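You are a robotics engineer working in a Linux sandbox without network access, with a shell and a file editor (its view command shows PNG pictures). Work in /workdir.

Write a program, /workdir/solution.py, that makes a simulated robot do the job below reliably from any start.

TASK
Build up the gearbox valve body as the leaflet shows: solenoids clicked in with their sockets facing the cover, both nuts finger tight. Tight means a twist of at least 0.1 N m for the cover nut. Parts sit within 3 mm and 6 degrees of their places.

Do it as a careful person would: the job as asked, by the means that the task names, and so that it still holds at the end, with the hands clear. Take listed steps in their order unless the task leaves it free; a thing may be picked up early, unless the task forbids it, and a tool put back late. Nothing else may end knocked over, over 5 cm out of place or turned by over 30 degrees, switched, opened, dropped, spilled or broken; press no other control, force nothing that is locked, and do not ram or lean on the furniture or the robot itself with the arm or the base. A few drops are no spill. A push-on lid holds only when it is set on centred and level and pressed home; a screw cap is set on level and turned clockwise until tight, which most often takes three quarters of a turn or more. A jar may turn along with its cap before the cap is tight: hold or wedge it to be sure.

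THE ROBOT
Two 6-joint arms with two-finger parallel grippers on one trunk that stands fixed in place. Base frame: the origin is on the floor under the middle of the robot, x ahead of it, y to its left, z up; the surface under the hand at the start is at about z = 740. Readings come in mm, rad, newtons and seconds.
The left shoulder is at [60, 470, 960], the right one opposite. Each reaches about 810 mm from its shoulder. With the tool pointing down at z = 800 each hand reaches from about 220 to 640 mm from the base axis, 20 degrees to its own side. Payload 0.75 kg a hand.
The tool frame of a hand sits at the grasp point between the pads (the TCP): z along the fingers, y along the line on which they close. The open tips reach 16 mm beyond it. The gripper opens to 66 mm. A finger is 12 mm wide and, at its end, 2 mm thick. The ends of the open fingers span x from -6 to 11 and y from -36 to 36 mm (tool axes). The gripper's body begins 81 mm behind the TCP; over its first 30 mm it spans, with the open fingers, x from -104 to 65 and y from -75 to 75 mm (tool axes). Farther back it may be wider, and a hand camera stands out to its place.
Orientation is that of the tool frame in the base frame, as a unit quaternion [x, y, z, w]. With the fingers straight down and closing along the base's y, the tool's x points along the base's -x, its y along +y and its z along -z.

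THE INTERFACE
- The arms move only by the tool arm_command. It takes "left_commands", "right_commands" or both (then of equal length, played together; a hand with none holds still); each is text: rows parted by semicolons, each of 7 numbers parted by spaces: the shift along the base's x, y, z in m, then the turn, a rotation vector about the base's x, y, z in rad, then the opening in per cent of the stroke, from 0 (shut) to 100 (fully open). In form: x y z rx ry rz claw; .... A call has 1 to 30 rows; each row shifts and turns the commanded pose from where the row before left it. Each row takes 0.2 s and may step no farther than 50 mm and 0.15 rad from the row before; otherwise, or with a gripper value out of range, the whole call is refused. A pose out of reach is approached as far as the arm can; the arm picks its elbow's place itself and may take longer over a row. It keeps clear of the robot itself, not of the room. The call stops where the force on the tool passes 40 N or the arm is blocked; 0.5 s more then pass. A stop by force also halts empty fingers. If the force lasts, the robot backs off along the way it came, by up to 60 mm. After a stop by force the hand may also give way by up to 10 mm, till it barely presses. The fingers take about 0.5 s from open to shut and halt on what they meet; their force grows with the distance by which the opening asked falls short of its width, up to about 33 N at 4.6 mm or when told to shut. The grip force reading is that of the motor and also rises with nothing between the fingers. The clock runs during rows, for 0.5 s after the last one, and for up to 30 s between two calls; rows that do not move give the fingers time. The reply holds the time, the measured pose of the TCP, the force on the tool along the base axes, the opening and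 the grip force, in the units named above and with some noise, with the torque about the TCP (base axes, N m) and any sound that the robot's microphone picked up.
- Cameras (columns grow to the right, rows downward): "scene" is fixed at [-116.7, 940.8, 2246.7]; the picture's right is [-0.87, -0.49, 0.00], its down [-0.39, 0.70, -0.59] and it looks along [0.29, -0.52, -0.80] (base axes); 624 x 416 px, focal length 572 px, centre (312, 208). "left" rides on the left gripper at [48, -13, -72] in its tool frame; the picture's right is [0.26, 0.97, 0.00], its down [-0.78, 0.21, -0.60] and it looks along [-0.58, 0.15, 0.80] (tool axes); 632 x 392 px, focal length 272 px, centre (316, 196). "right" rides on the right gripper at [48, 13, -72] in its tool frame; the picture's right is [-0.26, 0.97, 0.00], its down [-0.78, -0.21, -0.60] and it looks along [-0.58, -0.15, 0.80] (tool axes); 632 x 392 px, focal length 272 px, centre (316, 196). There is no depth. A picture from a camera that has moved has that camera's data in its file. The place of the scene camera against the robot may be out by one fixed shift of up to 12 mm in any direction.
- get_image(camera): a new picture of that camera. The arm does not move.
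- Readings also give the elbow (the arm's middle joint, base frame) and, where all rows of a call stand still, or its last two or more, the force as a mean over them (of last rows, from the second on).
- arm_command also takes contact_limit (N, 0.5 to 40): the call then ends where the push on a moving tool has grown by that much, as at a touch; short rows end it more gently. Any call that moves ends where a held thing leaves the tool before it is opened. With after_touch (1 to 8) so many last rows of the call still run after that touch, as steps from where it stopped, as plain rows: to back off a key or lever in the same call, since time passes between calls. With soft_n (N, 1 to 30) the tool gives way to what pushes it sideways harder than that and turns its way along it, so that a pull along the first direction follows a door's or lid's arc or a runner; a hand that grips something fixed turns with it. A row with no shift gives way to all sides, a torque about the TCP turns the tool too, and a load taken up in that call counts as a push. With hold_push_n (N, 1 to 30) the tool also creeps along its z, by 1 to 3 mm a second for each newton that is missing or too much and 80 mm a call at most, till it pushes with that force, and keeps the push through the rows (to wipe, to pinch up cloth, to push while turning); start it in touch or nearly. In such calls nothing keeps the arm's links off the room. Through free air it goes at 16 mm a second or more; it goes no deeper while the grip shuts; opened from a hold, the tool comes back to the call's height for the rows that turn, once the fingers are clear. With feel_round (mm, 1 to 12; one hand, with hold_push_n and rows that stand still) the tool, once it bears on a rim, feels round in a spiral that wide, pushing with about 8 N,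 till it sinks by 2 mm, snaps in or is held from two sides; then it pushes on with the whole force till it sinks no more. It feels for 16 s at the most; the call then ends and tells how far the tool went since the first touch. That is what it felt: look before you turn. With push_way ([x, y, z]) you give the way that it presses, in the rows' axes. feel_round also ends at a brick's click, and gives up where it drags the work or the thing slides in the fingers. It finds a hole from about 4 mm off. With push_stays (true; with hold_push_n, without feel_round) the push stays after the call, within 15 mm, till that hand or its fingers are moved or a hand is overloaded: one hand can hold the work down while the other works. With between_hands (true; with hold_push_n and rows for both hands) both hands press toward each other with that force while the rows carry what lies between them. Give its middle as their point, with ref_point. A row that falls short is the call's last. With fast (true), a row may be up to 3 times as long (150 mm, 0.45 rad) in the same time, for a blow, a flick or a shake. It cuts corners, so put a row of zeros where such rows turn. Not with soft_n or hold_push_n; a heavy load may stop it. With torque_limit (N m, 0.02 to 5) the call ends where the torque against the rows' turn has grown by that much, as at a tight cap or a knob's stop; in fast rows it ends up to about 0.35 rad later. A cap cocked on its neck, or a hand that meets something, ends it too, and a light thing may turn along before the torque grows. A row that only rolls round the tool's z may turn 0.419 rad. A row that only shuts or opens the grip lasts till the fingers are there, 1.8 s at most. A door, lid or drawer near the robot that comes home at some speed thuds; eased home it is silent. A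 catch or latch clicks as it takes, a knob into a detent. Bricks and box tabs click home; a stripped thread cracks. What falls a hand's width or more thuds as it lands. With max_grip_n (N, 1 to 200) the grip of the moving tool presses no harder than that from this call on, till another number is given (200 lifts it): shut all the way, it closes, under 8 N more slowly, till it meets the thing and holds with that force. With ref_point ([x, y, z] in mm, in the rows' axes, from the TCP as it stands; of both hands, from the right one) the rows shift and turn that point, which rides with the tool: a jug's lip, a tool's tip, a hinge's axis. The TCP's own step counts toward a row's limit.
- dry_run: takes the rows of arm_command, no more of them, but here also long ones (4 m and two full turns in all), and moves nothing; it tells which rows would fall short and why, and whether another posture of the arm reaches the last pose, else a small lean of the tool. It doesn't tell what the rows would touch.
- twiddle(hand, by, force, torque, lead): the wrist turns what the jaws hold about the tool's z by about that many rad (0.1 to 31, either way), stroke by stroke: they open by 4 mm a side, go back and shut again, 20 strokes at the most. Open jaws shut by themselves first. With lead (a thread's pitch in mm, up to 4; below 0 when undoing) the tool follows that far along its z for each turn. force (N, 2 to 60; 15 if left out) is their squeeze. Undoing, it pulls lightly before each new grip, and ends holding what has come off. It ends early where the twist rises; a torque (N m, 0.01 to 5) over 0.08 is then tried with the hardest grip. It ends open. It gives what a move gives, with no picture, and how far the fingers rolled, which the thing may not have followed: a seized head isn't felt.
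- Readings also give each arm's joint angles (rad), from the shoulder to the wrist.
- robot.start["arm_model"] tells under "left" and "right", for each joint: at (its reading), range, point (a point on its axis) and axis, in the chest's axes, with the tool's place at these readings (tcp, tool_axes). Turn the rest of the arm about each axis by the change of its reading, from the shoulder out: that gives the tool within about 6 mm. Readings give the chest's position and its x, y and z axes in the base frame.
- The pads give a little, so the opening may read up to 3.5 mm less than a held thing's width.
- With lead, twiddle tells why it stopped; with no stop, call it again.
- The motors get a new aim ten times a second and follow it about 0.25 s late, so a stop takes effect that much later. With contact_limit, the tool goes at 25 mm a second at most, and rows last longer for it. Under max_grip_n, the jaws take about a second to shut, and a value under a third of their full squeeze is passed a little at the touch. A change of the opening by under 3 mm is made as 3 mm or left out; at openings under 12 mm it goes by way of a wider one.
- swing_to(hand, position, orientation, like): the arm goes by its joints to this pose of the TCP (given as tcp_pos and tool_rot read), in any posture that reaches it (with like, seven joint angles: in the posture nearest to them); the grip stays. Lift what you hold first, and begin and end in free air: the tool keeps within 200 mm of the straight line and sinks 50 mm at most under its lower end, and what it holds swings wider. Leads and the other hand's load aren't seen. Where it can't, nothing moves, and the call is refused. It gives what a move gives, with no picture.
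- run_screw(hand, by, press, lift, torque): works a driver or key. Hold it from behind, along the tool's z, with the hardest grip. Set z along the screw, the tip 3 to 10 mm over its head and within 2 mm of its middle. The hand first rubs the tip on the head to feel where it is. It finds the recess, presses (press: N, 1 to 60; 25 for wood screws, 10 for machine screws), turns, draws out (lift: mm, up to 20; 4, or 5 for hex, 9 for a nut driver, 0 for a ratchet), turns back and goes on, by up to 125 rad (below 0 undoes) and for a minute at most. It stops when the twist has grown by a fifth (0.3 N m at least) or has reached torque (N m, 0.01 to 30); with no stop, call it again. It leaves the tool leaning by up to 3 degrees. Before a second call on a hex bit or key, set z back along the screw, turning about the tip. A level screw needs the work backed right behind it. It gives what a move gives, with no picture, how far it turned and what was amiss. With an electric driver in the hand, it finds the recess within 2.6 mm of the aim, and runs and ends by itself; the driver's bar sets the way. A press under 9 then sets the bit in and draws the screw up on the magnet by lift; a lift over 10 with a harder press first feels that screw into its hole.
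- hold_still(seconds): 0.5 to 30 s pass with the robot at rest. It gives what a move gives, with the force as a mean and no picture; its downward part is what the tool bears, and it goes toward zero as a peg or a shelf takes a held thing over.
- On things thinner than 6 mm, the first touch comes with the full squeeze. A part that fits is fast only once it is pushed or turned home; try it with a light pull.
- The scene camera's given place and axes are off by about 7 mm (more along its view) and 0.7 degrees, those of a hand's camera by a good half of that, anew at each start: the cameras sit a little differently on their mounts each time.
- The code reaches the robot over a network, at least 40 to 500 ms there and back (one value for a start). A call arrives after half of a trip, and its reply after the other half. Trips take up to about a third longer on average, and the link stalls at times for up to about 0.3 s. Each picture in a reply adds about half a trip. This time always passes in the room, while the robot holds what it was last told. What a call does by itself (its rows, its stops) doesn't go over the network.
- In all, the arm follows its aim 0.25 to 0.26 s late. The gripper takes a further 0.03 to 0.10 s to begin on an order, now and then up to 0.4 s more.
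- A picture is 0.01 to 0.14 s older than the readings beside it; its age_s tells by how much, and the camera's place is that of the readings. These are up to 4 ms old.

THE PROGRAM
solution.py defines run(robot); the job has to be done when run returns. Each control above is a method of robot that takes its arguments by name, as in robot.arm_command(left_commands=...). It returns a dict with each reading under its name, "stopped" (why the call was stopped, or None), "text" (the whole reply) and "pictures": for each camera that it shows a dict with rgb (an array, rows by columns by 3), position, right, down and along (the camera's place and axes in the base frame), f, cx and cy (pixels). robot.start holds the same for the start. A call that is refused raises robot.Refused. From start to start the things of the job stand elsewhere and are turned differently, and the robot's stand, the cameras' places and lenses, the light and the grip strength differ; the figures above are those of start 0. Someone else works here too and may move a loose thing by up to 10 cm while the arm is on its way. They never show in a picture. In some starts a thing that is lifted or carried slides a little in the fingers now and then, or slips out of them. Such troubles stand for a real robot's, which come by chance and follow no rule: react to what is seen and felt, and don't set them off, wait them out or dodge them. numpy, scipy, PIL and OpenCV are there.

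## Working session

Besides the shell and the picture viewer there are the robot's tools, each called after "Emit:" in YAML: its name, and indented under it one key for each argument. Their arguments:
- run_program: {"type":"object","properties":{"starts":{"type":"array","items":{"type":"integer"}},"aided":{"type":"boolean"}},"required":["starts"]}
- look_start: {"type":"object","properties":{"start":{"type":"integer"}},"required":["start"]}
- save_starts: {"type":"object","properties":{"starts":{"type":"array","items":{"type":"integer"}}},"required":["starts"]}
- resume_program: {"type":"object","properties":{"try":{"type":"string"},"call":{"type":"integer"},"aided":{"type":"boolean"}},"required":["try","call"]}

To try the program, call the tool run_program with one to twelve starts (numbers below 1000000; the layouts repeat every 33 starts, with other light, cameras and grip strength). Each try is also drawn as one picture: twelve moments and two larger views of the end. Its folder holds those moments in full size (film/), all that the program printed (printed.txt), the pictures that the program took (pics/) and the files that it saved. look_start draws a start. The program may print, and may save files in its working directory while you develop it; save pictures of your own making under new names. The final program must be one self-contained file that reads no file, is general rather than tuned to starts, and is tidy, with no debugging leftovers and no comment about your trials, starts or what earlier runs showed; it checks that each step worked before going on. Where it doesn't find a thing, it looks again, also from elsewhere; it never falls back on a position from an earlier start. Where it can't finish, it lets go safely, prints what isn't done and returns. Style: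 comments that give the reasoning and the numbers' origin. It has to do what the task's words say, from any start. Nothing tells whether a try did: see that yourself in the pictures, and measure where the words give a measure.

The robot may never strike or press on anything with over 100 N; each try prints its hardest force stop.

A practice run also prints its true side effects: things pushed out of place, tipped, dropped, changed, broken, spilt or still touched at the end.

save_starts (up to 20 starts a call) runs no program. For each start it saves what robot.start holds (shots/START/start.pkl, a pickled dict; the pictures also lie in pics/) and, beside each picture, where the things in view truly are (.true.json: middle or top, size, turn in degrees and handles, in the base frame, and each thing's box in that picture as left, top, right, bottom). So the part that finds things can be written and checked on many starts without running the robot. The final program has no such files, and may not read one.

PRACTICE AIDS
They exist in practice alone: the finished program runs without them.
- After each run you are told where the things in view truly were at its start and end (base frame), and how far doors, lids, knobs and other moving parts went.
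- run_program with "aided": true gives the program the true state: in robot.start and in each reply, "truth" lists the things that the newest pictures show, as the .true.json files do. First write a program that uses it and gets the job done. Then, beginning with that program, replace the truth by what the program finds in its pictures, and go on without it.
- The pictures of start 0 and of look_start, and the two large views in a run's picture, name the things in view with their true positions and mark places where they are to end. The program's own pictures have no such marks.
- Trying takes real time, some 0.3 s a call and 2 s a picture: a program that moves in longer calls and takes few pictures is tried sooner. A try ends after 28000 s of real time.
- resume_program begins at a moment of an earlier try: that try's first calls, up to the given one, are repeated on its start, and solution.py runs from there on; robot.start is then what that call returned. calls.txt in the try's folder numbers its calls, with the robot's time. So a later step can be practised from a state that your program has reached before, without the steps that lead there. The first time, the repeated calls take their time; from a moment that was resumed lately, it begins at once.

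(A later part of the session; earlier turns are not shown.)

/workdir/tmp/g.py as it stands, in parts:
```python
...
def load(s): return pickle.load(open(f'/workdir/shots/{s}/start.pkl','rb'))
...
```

```bash
cd /workdir; cat src/e_plan.py
```

```text
# ---------------------------------------------------------------- what stands where, and how to reach it

class Part:
    """A part and where it is; floor is the height of what it stands in or on."""

    def __init__(self, kind, paint, T, floor):
        self.kind, self.paint, self.T, self.floor = kind, paint, T, floor
        self.score, self.merit, self.view = 0.0, 0.0, None  # of all sightings together; of the best one; the last one
        self.stops, self.stray = 0, False  # how often it has been set down on the way; whether it may have fallen

    def matches(self, other):
        """Whether two sightings are of the same thing."""
        d = gap(self.T, other.T)
        return ((self.kind, self.paint, self.floor) == (other.kind, other.paint, other.floor)
                and np.linalg.norm(d[:2]) < 9 and (self.kind.period < 2 * np.pi or abs(d[5]) < 0.6))


class Seat:
    """A place for a part. Its foot enters there at the height of mouth, and it shows from floor up."""

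    def __init__(self, kind, paint, T, mouth=0.0, floor=None):
        self.kind, self.paint, self.T, self.mouth = kind, paint, T, mouth
        self.floor = mouth if floor is None else floor
        self.flat = mouth == TABLE or T[2, 3] - kind.height > mouth - 3  # there is no hole

    def holds(self, part):
        return part.floor == self.floor and np.linalg.norm(gap(self.T, part.T)[:2]) < 4


# The leaflet's steps in their order, with the colours as it shows them from the robot's left to its right. The
# solenoids go in from the far end, so that a vacant hole is at hand to pass them from one arm to the other.
LEAFLET = ([Seat(SOLENOID, paint, at(*hole, 44)) for hole, paint in zip(SOLENOID_HOLES, ("blue", "yellow", "yellow", "green", "blue", "orange"))][::-1]
           + [Seat(SCREEN, "black", at(*hole, 16)) for hole in SCREEN_HOLES] + [Seat(PIPE, "brass", at(*np.mean(PIPE_HOLES, 0), 28.6))]
           + [Seat(PISTON, "grey", at(*bore, 8)) for bore in BORES]
           + [Seat(SPRING, paint, at(*bore, 20.5), 8) for bore, paint in zip(BORES, ("red", "white", "purple"))]
           + [Seat(COVER, "grey", at(*BORES[1], 28), STUD_TOP, 0)] + [Seat(NUT, "brass", at(*stud, 41), STUD_TOP, 28) for stud in STUDS])

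BODY = [post(2.7, 0, 8, TABLE, 0, (64, 127)), post(2.7, 0, 4, TABLE, -25, (78, 143)), post(2.7, 0, 4, TABLE, -38, (12, 162)),
        *(post(*stud, 4, 0, STUD_TOP) for stud in STUDS)]
STOPOVER_COST = 4.0
CLEAR = 60.0  # a height that is over all things on the bench; the solenoids' tops are at 44


def finger_points(opening):
    z = np.r_[np.arange(16.3, -18, -4.2), -25, -33, -48, -60]
    low, high, thick = finger_section(z)
    return np.vstack([np.c_[low + u * (high - low), side * (opening / 2 + v * thick), z]
                      for u, v in ((0, 0), (1, 0), (0.1, 0.8), (0.5, 1), (0.9, 0.8)) for side in (-1, 1)])


# The fingers' rail, the camera, the housing and the wrist, as seen from the fingers (tool frame).
HAND_POINTS = np.array([*itertools.product((-24, 0, 24), np.linspace(-76, 76, 9), (-74, -100)), *itertools.product((44, 66), (-24, -8, 8, 24), (-70, -92)),
                        *itertools.product(np.linspace(-106, -40, 4), (-28, 0, 28), [-95]), *itertools.product((-35, 35), (-35, 35), (-150, -200))], float)
STAND = (200, 880)  # the robot keeps its hands out of what lies behind this x and below this z (probed with dry_run)


class Bench:
    """The things on the bench, as far as they are known."""

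    def __init__(self):
        self.loose, self.fitted, self.holders, self.holes = [], [], [], []  # holes are those vacated in the holders
        self.shunned, self.doubted = [], []  # hand poses that led to a mishap; sightings that did not hold

    def add_holder(self, parts):
        """The holder that these parts stand in is a block that reaches 14 or 20 mm beyond their feet."""
        points, floor = np.vstack([apply(part.T, part.kind.points) for part in parts]), parts[0].floor
        middle, sides, turn = cv2.minAreaRect(points[points[:, 2] < floor - 5, :2].astype(np.float32))
        half = np.array(sides) / 2 + (20 if parts[0].kind is SOLENOID else 14)
        self.holders.append((at(*middle, floor) @ rz(turn * DEG), [post(0, 0, 3, TABLE - floor, 0, half - 3)]))

    def clearance(self, points, skip=None, body=BODY):
        """How far the points keep from everything but skip."""
        flat = points.reshape(-1, 3)
        gaps = distances(flat, body)
        for T, solids in [(part.T, part.kind.solids) for part in self.loose + self.fitted if part is not skip] + self.holders:
            near = np.flatnonzero((flat[:, 2] < T[2, 3] + 40) & (abs(flat[:, :2] - T[:2, 3]).max(1) < 130))
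            gaps[near] = np.minimum(gaps[near], distances(apply(inv(T), flat[near]), solids))
        return gaps.reshape(points.shape[:-1])

    def vacant(self, seat, skip):
        return self.clearance(apply(seat.T, [(0, 0, -5)]), skip)[0] > 12

    def rests(self, kind, stray):
        """The ways that a part may rest, as the arguments for Kind.find: where it is stored, or else anywhere."""
        floors = {TABLE, 0.0, *(T[2, 3] for T, _ in self.holders), *(28.0 for part in self.fitted if part.kind is COVER)}
        yield kind, kind.stored, kind.floor, None
        for shape, floor in itertools.product((kind, *kind.fallen) if stray else (), floors):
            if (shape, floor + shape.height) != (kind, kind.stored):
                yield shape, floor + shape.height, floor, self.clearance if floor > TABLE else None

    def hides(self, view, places):
        """Which places on the body the fingers or a part hide."""
        rays = places[:, None] + (view.T[:3, 3] - places)[:, None] / view.T[2, 3] * np.arange(2, 48, 4.0)[:, None]
        return behind_fingers(view, places) | (self.clearance(rays, body=BODY[3:]).min(1) < 1.5)

    def strain(self, arm, poses, opening, skip=None):
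        """A cost for having the hand at each of the poses: about 1 for each thing that is slightly awkward."""
        q, reach = (np.array(column) for column in zip(*map(arm.joints, poses)))
        # Towards a straight elbow or wrist the arm follows less and less exactly, and the shoulder needs room to correct.
        cost = (np.maximum(np.c_[(reach - 560) / 15, (0.7 - q[:, 4]) / 0.2, (q[:, 1] - 1.14) / 0.03], 0) ** 2).sum(1) + (q[:, 5] / 2) ** 2
        cost[(reach > LONGEST_REACH - 1) | (q < JOINT_LOW).any(1) | (q > JOINT_HIGH).any(1) | (q[:, 4] + arm.errors[4] < JOINT_LOW[4])] = np.inf
        for T in self.shunned:
            cost += 6 * (abs(np.array(poses) - T)[:, :3] < [0.12, 0.12, 0.12, 12]).all((1, 2))
        live = np.flatnonzero(np.isfinite(cost))
        if len(live):
            fingers, hand = (np.array([apply(poses[i], points) for i in live]) for points in (finger_points(opening), HAND_POINTS))
            # The tips have to come close to what the part stands on, so their last 8 mm are not counted.
            fingers[..., 2] = np.maximum(fingers[..., 2], fingers[..., 2].min(1, keepdims=True) + 8)
            fingers = self.clearance(fingers, skip).min(1)
            stand = (apply(inv(arm.base()), hand)[..., ::2] - STAND).max(-1)
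            hand = np.min([self.clearance(hand, skip), hand[..., 2] - TABLE, stand], (0, 2))
            cost[live] += (np.maximum(5 - fingers, 0) / 1.5) ** 2 + (np.maximum(15 - hand, 0) / 4) ** 2
            cost[live[(fingers < -2) | (hand < 2)]] = np.inf
        return cost

    def grips(self, arm, part, T, room):
        """For each way to grip the part, the least cost of having it at T, and the turn of the part that gives it."""
        kind = part.kind
        hands = [inv(kind.hold(*grip)) for grip in kind.grips]
        poses = [T @ rz(turn) @ hand for hand in hands for turn in kind.turns()]
        if kind is NUT and T[2, 3] > 0:
            poses = [arm.tipped(A, T[:3, 3]) for A in poses]
        cost = self.strain(arm, poses, kind.width + 2 * room, part).reshape(len(hands), -1)
        if kind is NUT and T is part.T:
            cost += np.tile([0, 1.5, np.inf, 1.5], 6)  # pads that meet two corners do not turn it
        return cost.min(1), kind.turns()[cost.argmin(1)]


# An arm takes a part to a seat in one grip. hold is the part's pose in the tool frame and width that between the
# pads; first and last are turns that make no difference to the part, at the start and at the seat.
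Carry = collections.namedtuple("Carry", "cost arm part seat hold width first last dragged grip")


def best_carry(arm, part, start, seat, taking, leaving):
    """The best carry from the pose start to the seat, given the costs of the grips at both ends."""
    kind = part.kind
    azimuth, tilt, lean, shift = kind.grips.T
    cost = taking[0] + leaving[0] + (tilt / (20 * DEG)) ** 2 + (lean / (13 * DEG)) ** 4 + (shift / (50 if kind is COVER else kind.size / 3)) ** 2
    dragged = kind is COVER and seat.flat
    if kind is SOLENOID:
        cost += (azimuth / (18 * DEG)) ** 4
    if kind is COVER and not dragged:
        # It weighs about 5 N, which is all that the shoulder can raise at 600 mm, and hangs level only in a square grip.
        cost += (max(0, np.linalg.norm(start[:2, 3] - apply(arm.base(), arm.shoulder)[:2]) - 570) / 8) ** 2
        cost[(lean != 0) | (shift != 0)] = np.inf
    if not seat.flat:
        cost[(shift != 0) | (tilt > 0) & (kind is NUT)] = np.inf
    best = cost.argmin()
    first, last = rz(taking[1][best]), rz((taking if dragged else leaving)[1][best])
    return Carry(cost[best], arm, part, seat, kind.hold(*kind.grips[best]), kind.width, first, last, dragged, kind.grips[best] / [DEG, DEG, DEG, 1])


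def stopovers(bench, arms, part):
    """Free places where a part can be stood to change arms or grip.

    These are vacant holes for a solenoid, places that the cover can be dragged to, and else a row in front of the body.
    """
    kind = part.kind
    if kind is SOLENOID:
        return [Seat(kind, part.paint, seat.T) for seat in LEAFLET if seat.kind is kind and seat.paint != part.paint and bench.vacant(seat, part)]
    foot = np.vstack([circle(x, y + side * half, 3 - kind.height, across + radius, 12)[:, :3]
                      for x, y, across, half, radius, _, _ in kind.solids for side in np.linspace(-0.8, 0.8, 7)])
    if kind is not COVER:
        seats = [Seat(kind, part.paint, at(-165, y, TABLE + kind.height), TABLE) for y in range(-120, 121, 40)]
        return [seat for seat in seats if bench.clearance(apply(seat.T, foot), part).min() > 20]
    seats = []
    for azimuth in arms[0].outward(part.T[:3, 3]) + np.arange(-50, 31, 20) * DEG:
        for way in range(25, 201, 25):
            seat = Seat(kind, part.paint, at(*(part.T[:2, 3] - way * rz(azimuth)[:2, 0]), TABLE + kind.height) @ rz(heading(part.T)), TABLE)
            if bench.clearance(apply(seat.T, foot), part).min() < 10:
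                break
            seats.append(seat)
    return seats


def plan(bench, arms, parts, seat):
    """The next carry of one of the parts: straight to the seat, or to a stopover where that is much easier.

    Its cost is that of the whole way.
    """
    @functools.lru_cache(None)
    def grips(arm, part, place):
        return bench.grips(arm, part, place.T, part.kind.room if place is part or part.kind is COVER else 3)

    def best(part, start, goal):
        return cheapest(best_carry(arm, part, start.T, goal, grips(arm, part, start), grips(arm, part, goal)) for arm in arms)

    options = [best(part, part, seat) for part in parts]
    if cheapest(options).cost > STOPOVER_COST:
        part = min(parts, key=lambda part: min(grips(arm, part, part)[0].min() for arm in arms))
        for stop in stopovers(bench, arms, part):
            first = best(part, part, stop)
            way = np.linalg.norm(gap(part.T, stop.T)[:2]) * first.dragged
            options.append(first._replace(cost=first.cost + best(part, stop, seat).cost + way / 50 + STOPOVER_COST * 4 ** part.stops))
    return cheapest(options)


def cheapest(carries):
    return min(carries, key=lambda carry: carry.cost, default=None)


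SWINGS = np.r_[-TILTS[8:0:-1], TILTS]  # tilts for turning a part over; beyond -40 degrees the housing meets the bench


def hands(bench, arm, part, point, floor, azimuths, width):
    """Poses for holding a fallen part at a point, with each of the azimuths and SWINGS, and their costs."""
    poses = [at(*point) @ pointing(azimuth, tilt) @ at(-part.kind.pad, 0, -11.4) for azimuth in azimuths for tilt in SWINGS]
    poses = np.array([at(z=max(0, floor + 2 - apply(T, [(-0.4, 0, 16.3), (9.4, 0, 16.3)])[:, 2].min())) @ T for T in poses])
    return poses, bench.strain(arm, poses, width + 2 * part.kind.room, part) + np.tile((SWINGS / (45 * DEG)) ** 4, len(azimuths))


def pluggings(bench, arm, part, goal, take, cost, width):
    """Carries that put a lying solenoid or pipe, which could not stand on the bench, straight into a hole."""
    kind, hold = part.kind.upright, inv(take) @ part.T
    seats = [Seat(kind, part.paint, hole.T @ rz(turn), hole.mouth) for hole in bench.holes if hole.kind is kind and bench.vacant(hole, part)
             for turn in (AROUND if kind is SOLENOID else [0])] + [goal] * (kind is PIPE)
    for last in (rz(turn) @ inv(part.kind.inner) for turn in kind.turns() if seats):
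        puts = np.array([seat.T @ last @ inv(hold) for seat in seats])
        costs = cost + bench.strain(arm, puts, width + 8, part) + (np.arccos(-puts[:, 2, 2]) / (45 * DEG)) ** 4
        # A solenoid whose socket faces the robot is the easiest to take next.
        costs += [(heading(seat.T) / 2) ** 2 if kind is SOLENOID else STOPOVER_COST * (seat is not goal) for seat in seats]
        yield Carry(costs.min(), arm, part, seats[costs.argmin()], hold, width, np.eye(4), last, False, np.array([np.arcsin(take[2, 0]), np.arcsin(puts[costs.argmin(), 2, 0]), heading(seats[costs.argmin()].T)]) / -DEG)


def turnovers(bench, arms, part, goal):
    """Carries that set a fallen part upright, or lay it at a stopover so that this can be done next.

    The hand tips one way to take it and the other way to put it down, and the part topples the rest of the way.
    """
    shape, kind = part.kind, part.kind.upright
    foot = -(part.T @ shape.inner)[:3, 2]
    tipping = np.arctan2(2 * kind.radius, kind.height)  # tilted farther than this, it falls on its side

    def toppling(angle, limit):
        return np.where(angle < 0.75 * limit, (angle / (0.45 * limit)) ** 4, np.inf)

    for arm, (x, y, azimuths, width, firm) in itertools.product(arms, shape.grasps):
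        takes, taking = hands(bench, arm, part, apply(part.T, (x, y, -shape.height / 2)), part.floor, heading(part.T) + azimuths, width)
        footwards = takes[:, :3, 2] @ foot
        if not kind.stands and firm:
            for take in np.flatnonzero(np.isfinite(taking) & (footwards > 0.49)):
                yield from pluggings(bench, arm, part, goal, takes[take], taking[take], width)
        elif not kind.stands:
            taking[footwards > 0.2] = np.inf  # the fingers would lean on its thicker end
        for seat in stopovers(bench, arms, part) if np.isfinite(taking).any() else ():
            puts, leaving = hands(bench, arm, part, (*seat.T[:2, 3], TABLE + min(kind.radius, kind.height / 2)), TABLE, AROUND, width)
            feet = np.einsum("pij,tj->tpi", puts[:, :3, :3], foot @ takes[:, :3, :3])
            slant = np.arccos(np.clip(-feet[..., 2], -1, 1))
            # A part that is laid down is best taken next with the fingers tipped 35 degrees towards its foot.
            later = leaving.reshape(12, -1)[np.rint(np.arctan2(-feet[..., 1], -feet[..., 0]) / AROUND[1]).astype(int), 1]
            later = np.minimum(later, 20) + STOPOVER_COST * (3 if firm else 6)
            if firm and kind.stands:
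                ending = np.minimum(toppling(slant, tipping), toppling(abs(slant - np.pi / 2), np.pi / 2 - tipping) + later)
            else:
                ending = np.where(abs(takes[:, None, 2, 0] - puts[:, 2, 0]) < 0.01, later, np.inf)
            cost = taking[:, None] + leaving + ending
            take, put = np.unravel_index(cost.argmin(), cost.shape)
            hold, tilted = inv(takes[take]) @ part.T, slant[take, put]
            height = kind.height / 2 * abs(np.cos(tilted)) + kind.radius * np.sin(tilted)
            seat.T = at(*seat.T[:2, 3], TABLE + height) @ pose((puts[put] @ hold)[:3, :3], 0) @ at(z=shape.height / 2)
            yield Carry(cost[take, put], arm, part, seat, hold, width, np.eye(4), np.eye(4), False,
                        np.array([SWINGS[take % len(SWINGS)], AROUND[put // len(SWINGS)], SWINGS[put % len(SWINGS)], tilted, x * DEG, firm * DEG]) / DEG)
```

```bash
cd /workdir; ls runs | tail -14; d=$(ls -d runs/034*63*); ls $d; grep -n -E "^search|ASTRAY|^nut|^cover" $d/notes.txt | cut -c1-330 | head -90
```

```text
033_start53
033_start54
034_start55
034_start56
034_start57
034_start58
034_start59
034_start60
034_start61
034_start62
034_start63
034_start64
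034_start65
034_start66
calls.txt
film
film.png
log.pkl
notes.txt
pics
printed.txt
solution.py
2:search left [('sol', 'blu', 0, 1.43, True), ('cov', 'gre', 0, 1.21, True), ('sol', 'blu', 0, 1.02, True), ('sol', 'ora', 0, 0.96, True), ('sol', 'yel', 0, 0.94, True), ('sol', 'yel', 0, 0.5, True), ('sol', 'gre', 0, 0.47, True), ('sol', 'blu', 0, 0.24, False)] 0
4:search right [('pis', 'gre', 0, 1.71, True), ('nut', 'bra', 0, 1.7, True), ('pis', 'gre', 0, 1.6, True), ('pis', 'gre', 0, 1.12, True), ('nut', 'bra', 0, 1.09, True), ('spr', 'whi', 0, 0.94, True), ('scr', 'bla', 0, 0.68, True), ('scr', 'bla', 0, 0.63, True), ('spr', 'red', 0, 0.63, True), ('spr', 'pur', 0, 0.55, True), ('pip'
5:search right [('pis', 'gre', 0, 3.5, True), ('nut', 'bra', 0, 3.39, True), ('pis', 'gre', 0, 2.48, True), ('nut', 'bra', 0, 2.15, True), ('scr', 'bla', 0, 1.91, True), ('spr', 'whi', 0, 1.83, True), ('pis', 'gre', 0, 1.68, True), ('spr', 'red', 0, 1.52, True), ('scr', 'bla', 0, 1.47, True), ('spr', 'pur', 0, 1.06, True), ('pip
261:search right [('pip', 'bra', 0, 0.51, -180, -320, -34, 170, False), ('pip', 'bra', 0, 0.27, -26, -30, 0, 118, False), ('pip', 'bra', 0, 0.26, 306, -133, -34, 106, False)] 1
262:search right [('pip', 'bra', 0, 1.06, -180, -321, -34, 169, True), ('pip', 'bra', 0, 0.57, 306, -133, -34, 106, False), ('pip', 'bra', 0, 0.54, -177, -326, -52, 168, False), ('pip', 'bra', 0, 0.47, 33, 6, 0, 106, False), ('pip', 'bra', 0, 0.46, 315, -158, -52, 74, False)] 0
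415:cover grey left stop [ 92.29 287.46] [ 90.  20.  18. -60.] 24.63 0.0 0.0 call 714  
423:ASTRAY the fingers closed at 49 mm
424:search left [('cov', 'gre', 0, 1.7, 196, 218, -52, 174, True)] 0
425:cover grey left stop [ 92.13 287.53] [ 90.  30.  18. -60.] 23.45 0.0 0.0 call 740  
433:ASTRAY the fingers closed at 49 mm
434:search left [('cov', 'gre', 0, 1.73, 196, 219, -52, 175, True)] 0
435:cover grey left stop [ 91.62 287.81] [ 90.  30.  18. -30.] 21.28 0.0 0.0 call 762  
443:ASTRAY the fingers closed at 49 mm
444:search left [('cov', 'gre', 0, 1.7, 197, 218, -52, 177, True)] 0
445:cover grey left stop [ 93.16 287.19] [ 90.  40.  18. -60.] 22.25 0.0 0.0 call 794  
452:cover grey left  [-34.2  35.1] [90. 15.  0.  0.] 1.73 0.0 180.0 call 810  
473:nut brass right stop [-165.  120.] [ 0. 20.  0.  0.] 18.42 105.0 60.0 call 843  
479:nut brass left  [-34.2 113.1] [0. 0. 0. 0.] 0.01 -120.0 -45.0 call 862  
507:search right [('nut', 'bra', 0, 1.66, 31, -219, -34, 17, True), ('nut', 'bra', 1, 0.92, 46, -219, -52, 0, False), ('nut', 'bra', 2, 0.88, -53, -121, 0, -147, False), ('nut', 'bra', 2, 0.84, -30, -111, -22, -148, False), ('nut', 'bra', 0, 0.58, 46, -219, -52, 25, False)] 0
508:nut brass right  [-34.2 -42.9] [0. 0. 0. 0.] 0.48 0.0 45.0 call 948  
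515:ASTRAY it is no longer where it was
520:nut brass right  [-34.2 -42.9] [0. 0. 0. 0.] 0.49 60.0 45.0 call 954  
533:ASTRAY the fingers closed at 0 mm
538:nut brass right  [-34.2 -42.9] [0. 0. 0. 0.] 0.67 0.0 45.0 call 979  
551:ASTRAY the fingers closed at 0 mm
556:nut brass right  [-34.2 -42.9] [0. 0. 0. 0.] 0.72 120.0 45.0 call 1006  
563:ASTRAY it is no longer where it was
568:search right [('nut', 'bra', 1, 1.12, 39, -219, -34, 0, True), ('nut', 'bra', 1, 0.9, 46, -219, -52, 0, False), ('nut', 'bra', 2, 0.71, 31, -218, -34, -110, False), ('nut', 'bra', 0, 0.59, 46, -219, -52, 28, False), ('nut', 'bra', 2, 0.43, -45, -111, -22, -128, False)] 0
569:nut brass right stop [-161.8  -125.54] [ 40. 300. -40. 100.   0.   1.] 15.08 0.0 0.0 call 1020  turnover
576:ASTRAY it is no longer where it was
579:search right [('nut', 'bra', 1, 0.84, 46, -220, -52, 0, False), ('nut', 'bra', 1, 0.63, 39, -219, -34, 0, True), ('nut', 'bra', 0, 0.57, 46, -219, -52, 26, False), ('nut', 'bra', 2, 0.39, 59, -106, -22, -101, False), ('nut', 'bra', 2, 0.37, 38, -80, 0, 151, False)] 0
580:nut brass right stop [-161.8  -125.54] [ 40. 300. -40. 100.   0.   1.] 15.24 0.0 0.0 call 1032  turnover
587:ASTRAY it is no longer where it was
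590:search right [('nut', 'bra', 1, 0.88, 45, -219, -52, 0, False), ('nut', 'bra', 0, 0.58, 46, -219, -52, 24, False), ('nut', 'bra', 2, 0.36, -49, -78, 0, -131, False), ('nut', 'bra', 2, 0.35, -38, -57, -34, -125, False), ('nut', 'bra', 1, 0.34, 39, -219, -34, 0, False)] 1
591:search right [('nut', 'bra', 1, 1.85, 45, -219, -52, 0, False), ('nut', 'bra', 0, 1.15, 46, -219, -52, 24, False), ('nut', 'bra', 2, 0.83, 40, 10, 0, -29, False), ('nut', 'bra', 2, 0.66, -32, -73, -22, -171, False), ('nut', 'bra', 1, 0.58, 30, -212, -34, 0, True)] 0
592:nut brass right stop [-161.86 -125.44] [-40.   120.    35.   105.01   0.     1.  ] 15.6 0.0 0.0 call 1054  turnover
605:ASTRAY the fingers closed at 0 mm
608:nut brass right stop [-161.86 -125.44] [-40. 120.  35. 105.   0.   1.] 15.69 0.0 0.0 call 1074  turnover
621:ASTRAY the fingers closed at 0 mm
624:nut brass right stop [-168.2  -114.46] [ 50. 120. -30. 100.   0.   1.] 15.76 0.0 0.0 call 1091  turnover
631:ASTRAY it is no longer where it was
634:search right [('nut', 'bra', 1, 0.96, 45, -219, -52, 0, False), ('nut', 'bra', 0, 0.59, 46, -219, -52, 24, False), ('nut', 'bra', 0, 0.5, 40, -219, -34, 31, False), ('nut', 'bra', 1, 0.32, 40, -219, -34, 0, False), ('nut', 'bra', 2, 0.29, 32, -218, -34, -115, False)] 1
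635:search right [('nut', 'bra', 1, 1.95, 45, -219, -52, 0, False), ('nut', 'bra', 0, 1.18, 46, -219, -52, 24, False), ('nut', 'bra', 2, 0.72, -40, -71, -22, -150, False), ('nut', 'bra', 0, 0.56, 40, -219, -34, 31, True), ('nut', 'bra', 1, 0.54, 31, -212, -34, 0, False)] 0
636:nut brass right  [-34.2 -42.9] [0. 0. 0. 0.] 0.72 -60.0 45.0 call 1113  
649:ASTRAY the fingers closed at 0 mm
654:nut brass right  [-34.2 -42.9] [0. 0. 0. 0.] 1.49 120.0 45.0 call 1139  
667:ASTRAY the fingers closed at 0 mm
672:nut brass right  [-34.2 -42.9] [0. 0. 0. 0.] 2.46 0.0 45.0 call 1167  
686:ASTRAY it slipped out of the fingers
689:nut brass right  [-34.2 -42.9] [0. 0. 0. 0.] 2.46 0.0 45.0 call 1193 resume 
```

```bash
cd /workdir; cat > tmp/hb.py <<'E'
import pickle,glob,sys,numpy as np
np.set_printoptions(suppress=True,precision=1,linewidth=200)
for d in sorted(glob.glob('runs/03[34]*')):
    try: L=pickle.load(open(d+'/log.pkl','rb'))
    except Exception as e: continue
    b=[x for x in L if x[0]=='bench']
    if not b: continue
    b=b[0]
    print(d[5:], len(b[1]), [(T[:2,3].round(), (np.array(s[0][2:4])+3).round()) for T,s in b[2]])
    if '63' in d:
        for p in b[1]: print('   ',p[0],p[1],p[2][:3,3],p[3])
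E
python3 tmp/hb.py
```

```text
033_start43 18 [(array([-79., 307.]), array([60., 78.])), (array([ -97., -316.]), array([85., 47.]))]
033_start44 18 [(array([ -7., 325.]), array([60., 78.])), (array([ -37., -278.]), array([85., 47.]))]
033_start45 18 [(array([-48., 261.]), array([60., 78.])), (array([ -21., -305.]), array([84., 47.]))]
033_start46 18 [(array([-33., 321.]), array([60., 78.])), (array([-125., -267.]), array([47., 85.]))]
033_start47 18 [(array([-111.,  248.]), array([80., 60.])), (array([ -61., -309.]), array([84., 47.]))]
033_start48 18 [(array([-48., 276.]), array([60., 78.])), (array([-157., -278.]), array([47., 84.]))]
033_start49 18 [(array([-135.,  261.]), array([61., 78.])), (array([-137., -297.]), array([47., 85.]))]
033_start50 18 [(array([-64., 314.]), array([61., 78.])), (array([-153., -293.]), array([85., 47.]))]
033_start51 18 [(array([-126.,  300.]), array([61., 78.])), (array([-140., -281.]), array([47., 84.]))]
033_start52 18 [(array([-99., 260.]), array([78., 60.])), (array([ -47., -271.]), array([47., 85.]))]
033_start53 18 [(array([-40., 271.]), array([78., 60.])), (array([ -56., -323.]), array([47., 83.]))]
033_start54 18 [(array([-68., 273.]), array([60., 78.])), (array([ -49., -307.]), array([47., 85.]))]
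034_start55 18 [(array([-96., 293.]), array([60., 77.])), (array([ -26., -338.]), array([84., 47.]))]
034_start56 18 [(array([-63., 283.]), array([61., 78.])), (array([-127., -238.]), array([85., 47.]))]
034_start57 18 [(array([-114.,  223.]), array([78., 60.])), (array([-156., -289.]), array([47., 84.]))]
034_start58 18 [(array([-93., 282.]), array([60., 78.])), (array([ -44., -252.]), array([85., 47.]))]
034_start59 18 [(array([-44., 324.]), array([79., 60.])), (array([-116., -302.]), array([85., 47.]))]
034_start60 18 [(array([-82., 280.]), array([60., 78.])), (array([-105., -268.]), array([85., 47.]))]
034_start61 18 [(array([-39., 314.]), array([60., 78.])), (array([ -62., -312.]), array([84., 47.]))]
034_start62 18 [(array([-84., 305.]), array([78., 60.])), (array([-130., -235.]), array([84., 47.]))]
034_start63 18 [(array([-112.,  217.]), array([78., 60.])), (array([  73., -191.]), array([269.,  84.]))]
    solenoid blue [-60.3 246.1  21.9] -22.0
    cover grey [196.5 218.4 -22.8] -52.0
    solenoid blue [-83.4 200.8  22.6] -22.0
    solenoid orange [-116.7  276.1   23. ] -22.0
    solenoid yellow [-140.   232.4   22.6] -22.0
    solenoid yellow [-163.5  188.7   22.5] -22.0
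    solenoid green [-107.2  157.8   21.8] -22.0
    piston grey [ 192.2 -158.4  -27.9] -52.0
    nut brass [  45.7 -219.4  -38.8] -52.0
    piston grey [  11.4 -348.5  -28. ] -52.0
    nut brass [  73.4 -283.9  -38.8] -52.0
    screen black [-168.4 -252.7   -5.9] -34.0
    spring white [-133.6 -336.5  -14. ] -34.0
    piston grey [  85. -400.  -28.] -52.0
    spring red [-124.7 -286.8  -14.2] -34.0
    screen black [-161.  -213.1   -6.1] -34.0
    spring purple [-115.6 -236.7  -14. ] -34.0
    pipe brass [ 308.7 -156.5    6.7] -34.0
034_start64 18 [(array([  5., 323.]), array([78., 60.])), (array([-116., -292.]), array([47., 84.]))]
034_start65 18 [(array([-46., 282.]), array([60., 78.])), (array([-117., -204.]), array([47., 85.]))]
034_start66 18 [(array([-74., 330.]), array([60., 78.])), (array([-132., -271.]), array([47., 85.]))]
```

```bash
cd /workdir; d=runs/034_start63; sed -n '4,5p;240,275p' $d/notes.txt | cut -c1-600; cat tmp/q5.py; cat tmp/off.py
```

```text
search right [('pis', 'gre', 0, 1.71, True), ('nut', 'bra', 0, 1.7, True), ('pis', 'gre', 0, 1.6, True), ('pis', 'gre', 0, 1.12, True), ('nut', 'bra', 0, 1.09, True), ('spr', 'whi', 0, 0.94, True), ('scr', 'bla', 0, 0.68, True), ('scr', 'bla', 0, 0.63, True), ('spr', 'red', 0, 0.63, True), ('spr', 'pur', 0, 0.55, True), ('pip', 'bra', 0, 0.29, False), ('pip', 'bra', 0, 0.28, False), ('pip', 'bra', 0, 0.22, False)] 1
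search right [('pis', 'gre', 0, 3.5, True), ('nut', 'bra', 0, 3.39, True), ('pis', 'gre', 0, 2.48, True), ('nut', 'bra', 0, 2.15, True), ('scr', 'bla', 0, 1.91, True), ('spr', 'whi', 0, 1.83, True), ('pis', 'gre', 0, 1.68, True), ('spr', 'red', 0, 1.52, True), ('scr', 'bla', 0, 1.47, True), ('spr', 'pur', 0, 1.06, True), ('pip', 'bra', 0, 0.81, True), ('pip', 'bra', 0, 0.69, False), ('pip', 'bra', 0, 0.45, False), ('pip', 'bra', 0, 0.24, False)] 0
    misfit 432 32 0.89 [0.89] [-0.44  0.07  0.49 -0.01  0.15  0.09] 0.81
screen black right  [   0.8 -115. ] [0. 0. 0. 0.] 0.16 30.0 15.0 call 432  
  pick 434 35 0.88 0.88 [-1.4   0.34  1.48 -0.01  0.01 -0.1 ]
    at [ 0.14 -0.24  0.09  0.13 -0.17  0.07]
    width 12.2 [-0.55 -0.56 -0.49 -0.08  0.13  0.07]
      slide 0.0 12.0 0.0 [-0.52 -0.35  8.99] [ 0.2  0.1 -3.3]
      slide 8.99 15.44 0.0 [-0.97 -0.47 12.99] [-0.1 -0.1 -3.9]
    body 90 0.99 [-0.26  0.4   0.36 -0.   -0.07 -0.05]
    hold 442 49 0.88 [0.48 0.05 0.16 0.01 0.12 0.02] 49 0.88 [0.54 0.06 0.07 0.01 0.11 0.1 ]
    over 0 [ 0.07  0.77  0.78  0.2  -0.25  0.07] 552.05
    inside [-1.48 -0.39 -6.38  0.19 -0.13  0.21] [-0.8  0.7  2.4]
    hold 450 40 0.71 [ 0.09 -0.04 -0.01  0.05 -0.4   0.04] 41 0.76 [ 0.2  -0.02 -0.14  0.07 -0.73  0.19]
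    foot [-1.18 -0.29 -6.39] -6.38
      slide 17.65 5.65 0.0 [-1.34 -0.08  6.95] [-0.4  0.2  2.2]
      slide 6.95 0.0 0.0 [-0.86  0.02  2.16] [-0.2 -0.2  2.1]
    down [-0.86  0.02  2.16  0.2  -0.19  0.19] [-0.2 -0.2  2.1]
    press 5.0 [-0.87 -0.08  0.46  0.21 -0.19  0.31] [0.2 0.6 9.8] 12.2
    press 10.0 [-0.87 -0.18  0.36  0.21 -0.19  0.31] [-0.6  0.1 13.9] 12.2
    press 15.0 [-0.47  0.03  0.36  0.26 -0.53  0.2 ] [ 1.3  2.  21.7] 12.2
    body 89 0.99 [-0.46  0.6   0.14  0.02 -0.1   0.11]
    misfit 459 33 0.92 [0.92] [-0.32  0.43  0.95  0.05  0.11  0.03] 0.9
search right [('pip', 'bra', 0, 0.51, -180, -320, -34, 170, False), ('pip', 'bra', 0, 0.27, -26, -30, 0, 118, False), ('pip', 'bra', 0, 0.26, 306, -133, -34, 106, False)] 1
search right [('pip', 'bra', 0, 1.06, -180, -321, -34, 169, True), ('pip', 'bra', 0, 0.57, 306, -133, -34, 106, False), ('pip', 'bra', 0, 0.54, -177, -326, -52, 168, False), ('pip', 'bra', 0, 0.47, 33, 6, 0, 106, False), ('pip', 'bra', 0, 0.46, 315, -158, -52, 74, False)] 0
pipe brass right  [-49.2 -98. ] [90.  0.  0.  0.] 0.61 180.0 0.0 call 483  
  pick 485 59 0.98 0.98 [-0.29  1.47  0.65 -0.    0.05  0.45]
    at [ 0.51  0.5  -0.5   0.12 -0.12 -0.17]
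    width 8.4 [ 1.2   0.51 -0.61  0.19 -0.2  -0.01]
      slide 0.0 12.0 0.0 [-0.69 -0.57 10.49] [-0.1 -0.8 -3.1]
      slide 10.49 16.22 0.0 [-1.45 -0.9  14.69] [ 0.8 -0.3 -3.6]
    body 123 0.85 [ 0.81 -0.47  0.58  0.08  0.06  0.04]
    hold 494 59 0.92 [ 0.25 -0.19 -0.47 -1.69 -0.07  0.24] 59 0.92 [ 0.53 -0.09 -1.53 -1.83 -0.28  0.22]
    over 0 [ 0.23 -0.01  1.23  0.33 -0.43  0.06] 522.45
    inside [ 0.02 -0.84 -8.03  0.26 -0.51 -0.08] [1.1 0.1 1.9]
    hold 498 58 0.91 [ 0.06 -0.01 -0.29  0.1  -0.26 -0.2 ] 57 0.92 [ 0.38  0.18 -1.3  -0.01 -0.71 -0.57]
    foot [ 0.61 -0.41 -7.76] -8.03
      slide 16.68 4.68 0.0 [ 0.04 -0.94  4.1 ] [1.1 0.7 1.1]
from d import *
run=sys.argv[1]; ids=list(map(int,sys.argv[2:]))
V=[v for v in views(run,[e for e in log(run) if e[0]=='view' and e[1] in ids])]
ims=[lab(u8(v,.8),v.id) for v in V]
if len(ims)%2: ims.append(0*ims[0])
cv2.imwrite('a.png',np.vstack([np.hstack(ims[i:i+2]) for i in range(0,len(ims),2)])[...,::-1])
from d import *
class R: pass
def job_at(run, done=0):
    """Job with the state after prepare"""
    L=log(run); b=[e for e in L if e[0]=='bench'][0]
    s=int(run.split('start')[1])
    r=R(); r.start=pickle.load(open('/workdir/shots/0/start.pkl','rb')); r.n=0
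    job=Job(r)
    for a,e in zip(job.arms,b[3]): a.errors=e
    K={k.name:k for k in (SOLENOID,SCREEN,PIPE,PISTON,SPRING,COVER,NUT)}
    job.bench.loose=[Part(K[k],p,T,f) for k,p,T,f in b[1]]
    for fl in (TABLE+30,TABLE+18): job.bench.add_holder([p for p in job.bench.loose if p.floor==fl])
    for seat in LEAFLET[:done]:
        ps=[p for p in job.bench.loose if (p.kind,p.paint)==(seat.kind,seat.paint)]
        p=min(ps,key=lambda p:p.T[0,3]); job.bench.loose.remove(p); job.bench.holes.append(Seat(p.kind,None,p.T,p.floor)); p.T=seat.T; p.floor=seat.floor; job.bench.fitted.append(p)
    return job,L
def note(*a): print(*[np.round(x,2) if isinstance(x,(float,np.ndarray)) else x for x in a])
import d; d.note=note
def show(c): print(c.arm.name,round(c.cost,1),c.seat.T[:2,3],c.grip,heading(c.first)/DEG,c.arm.joints(c.part.T@c.first@inv(c.hold)))
```

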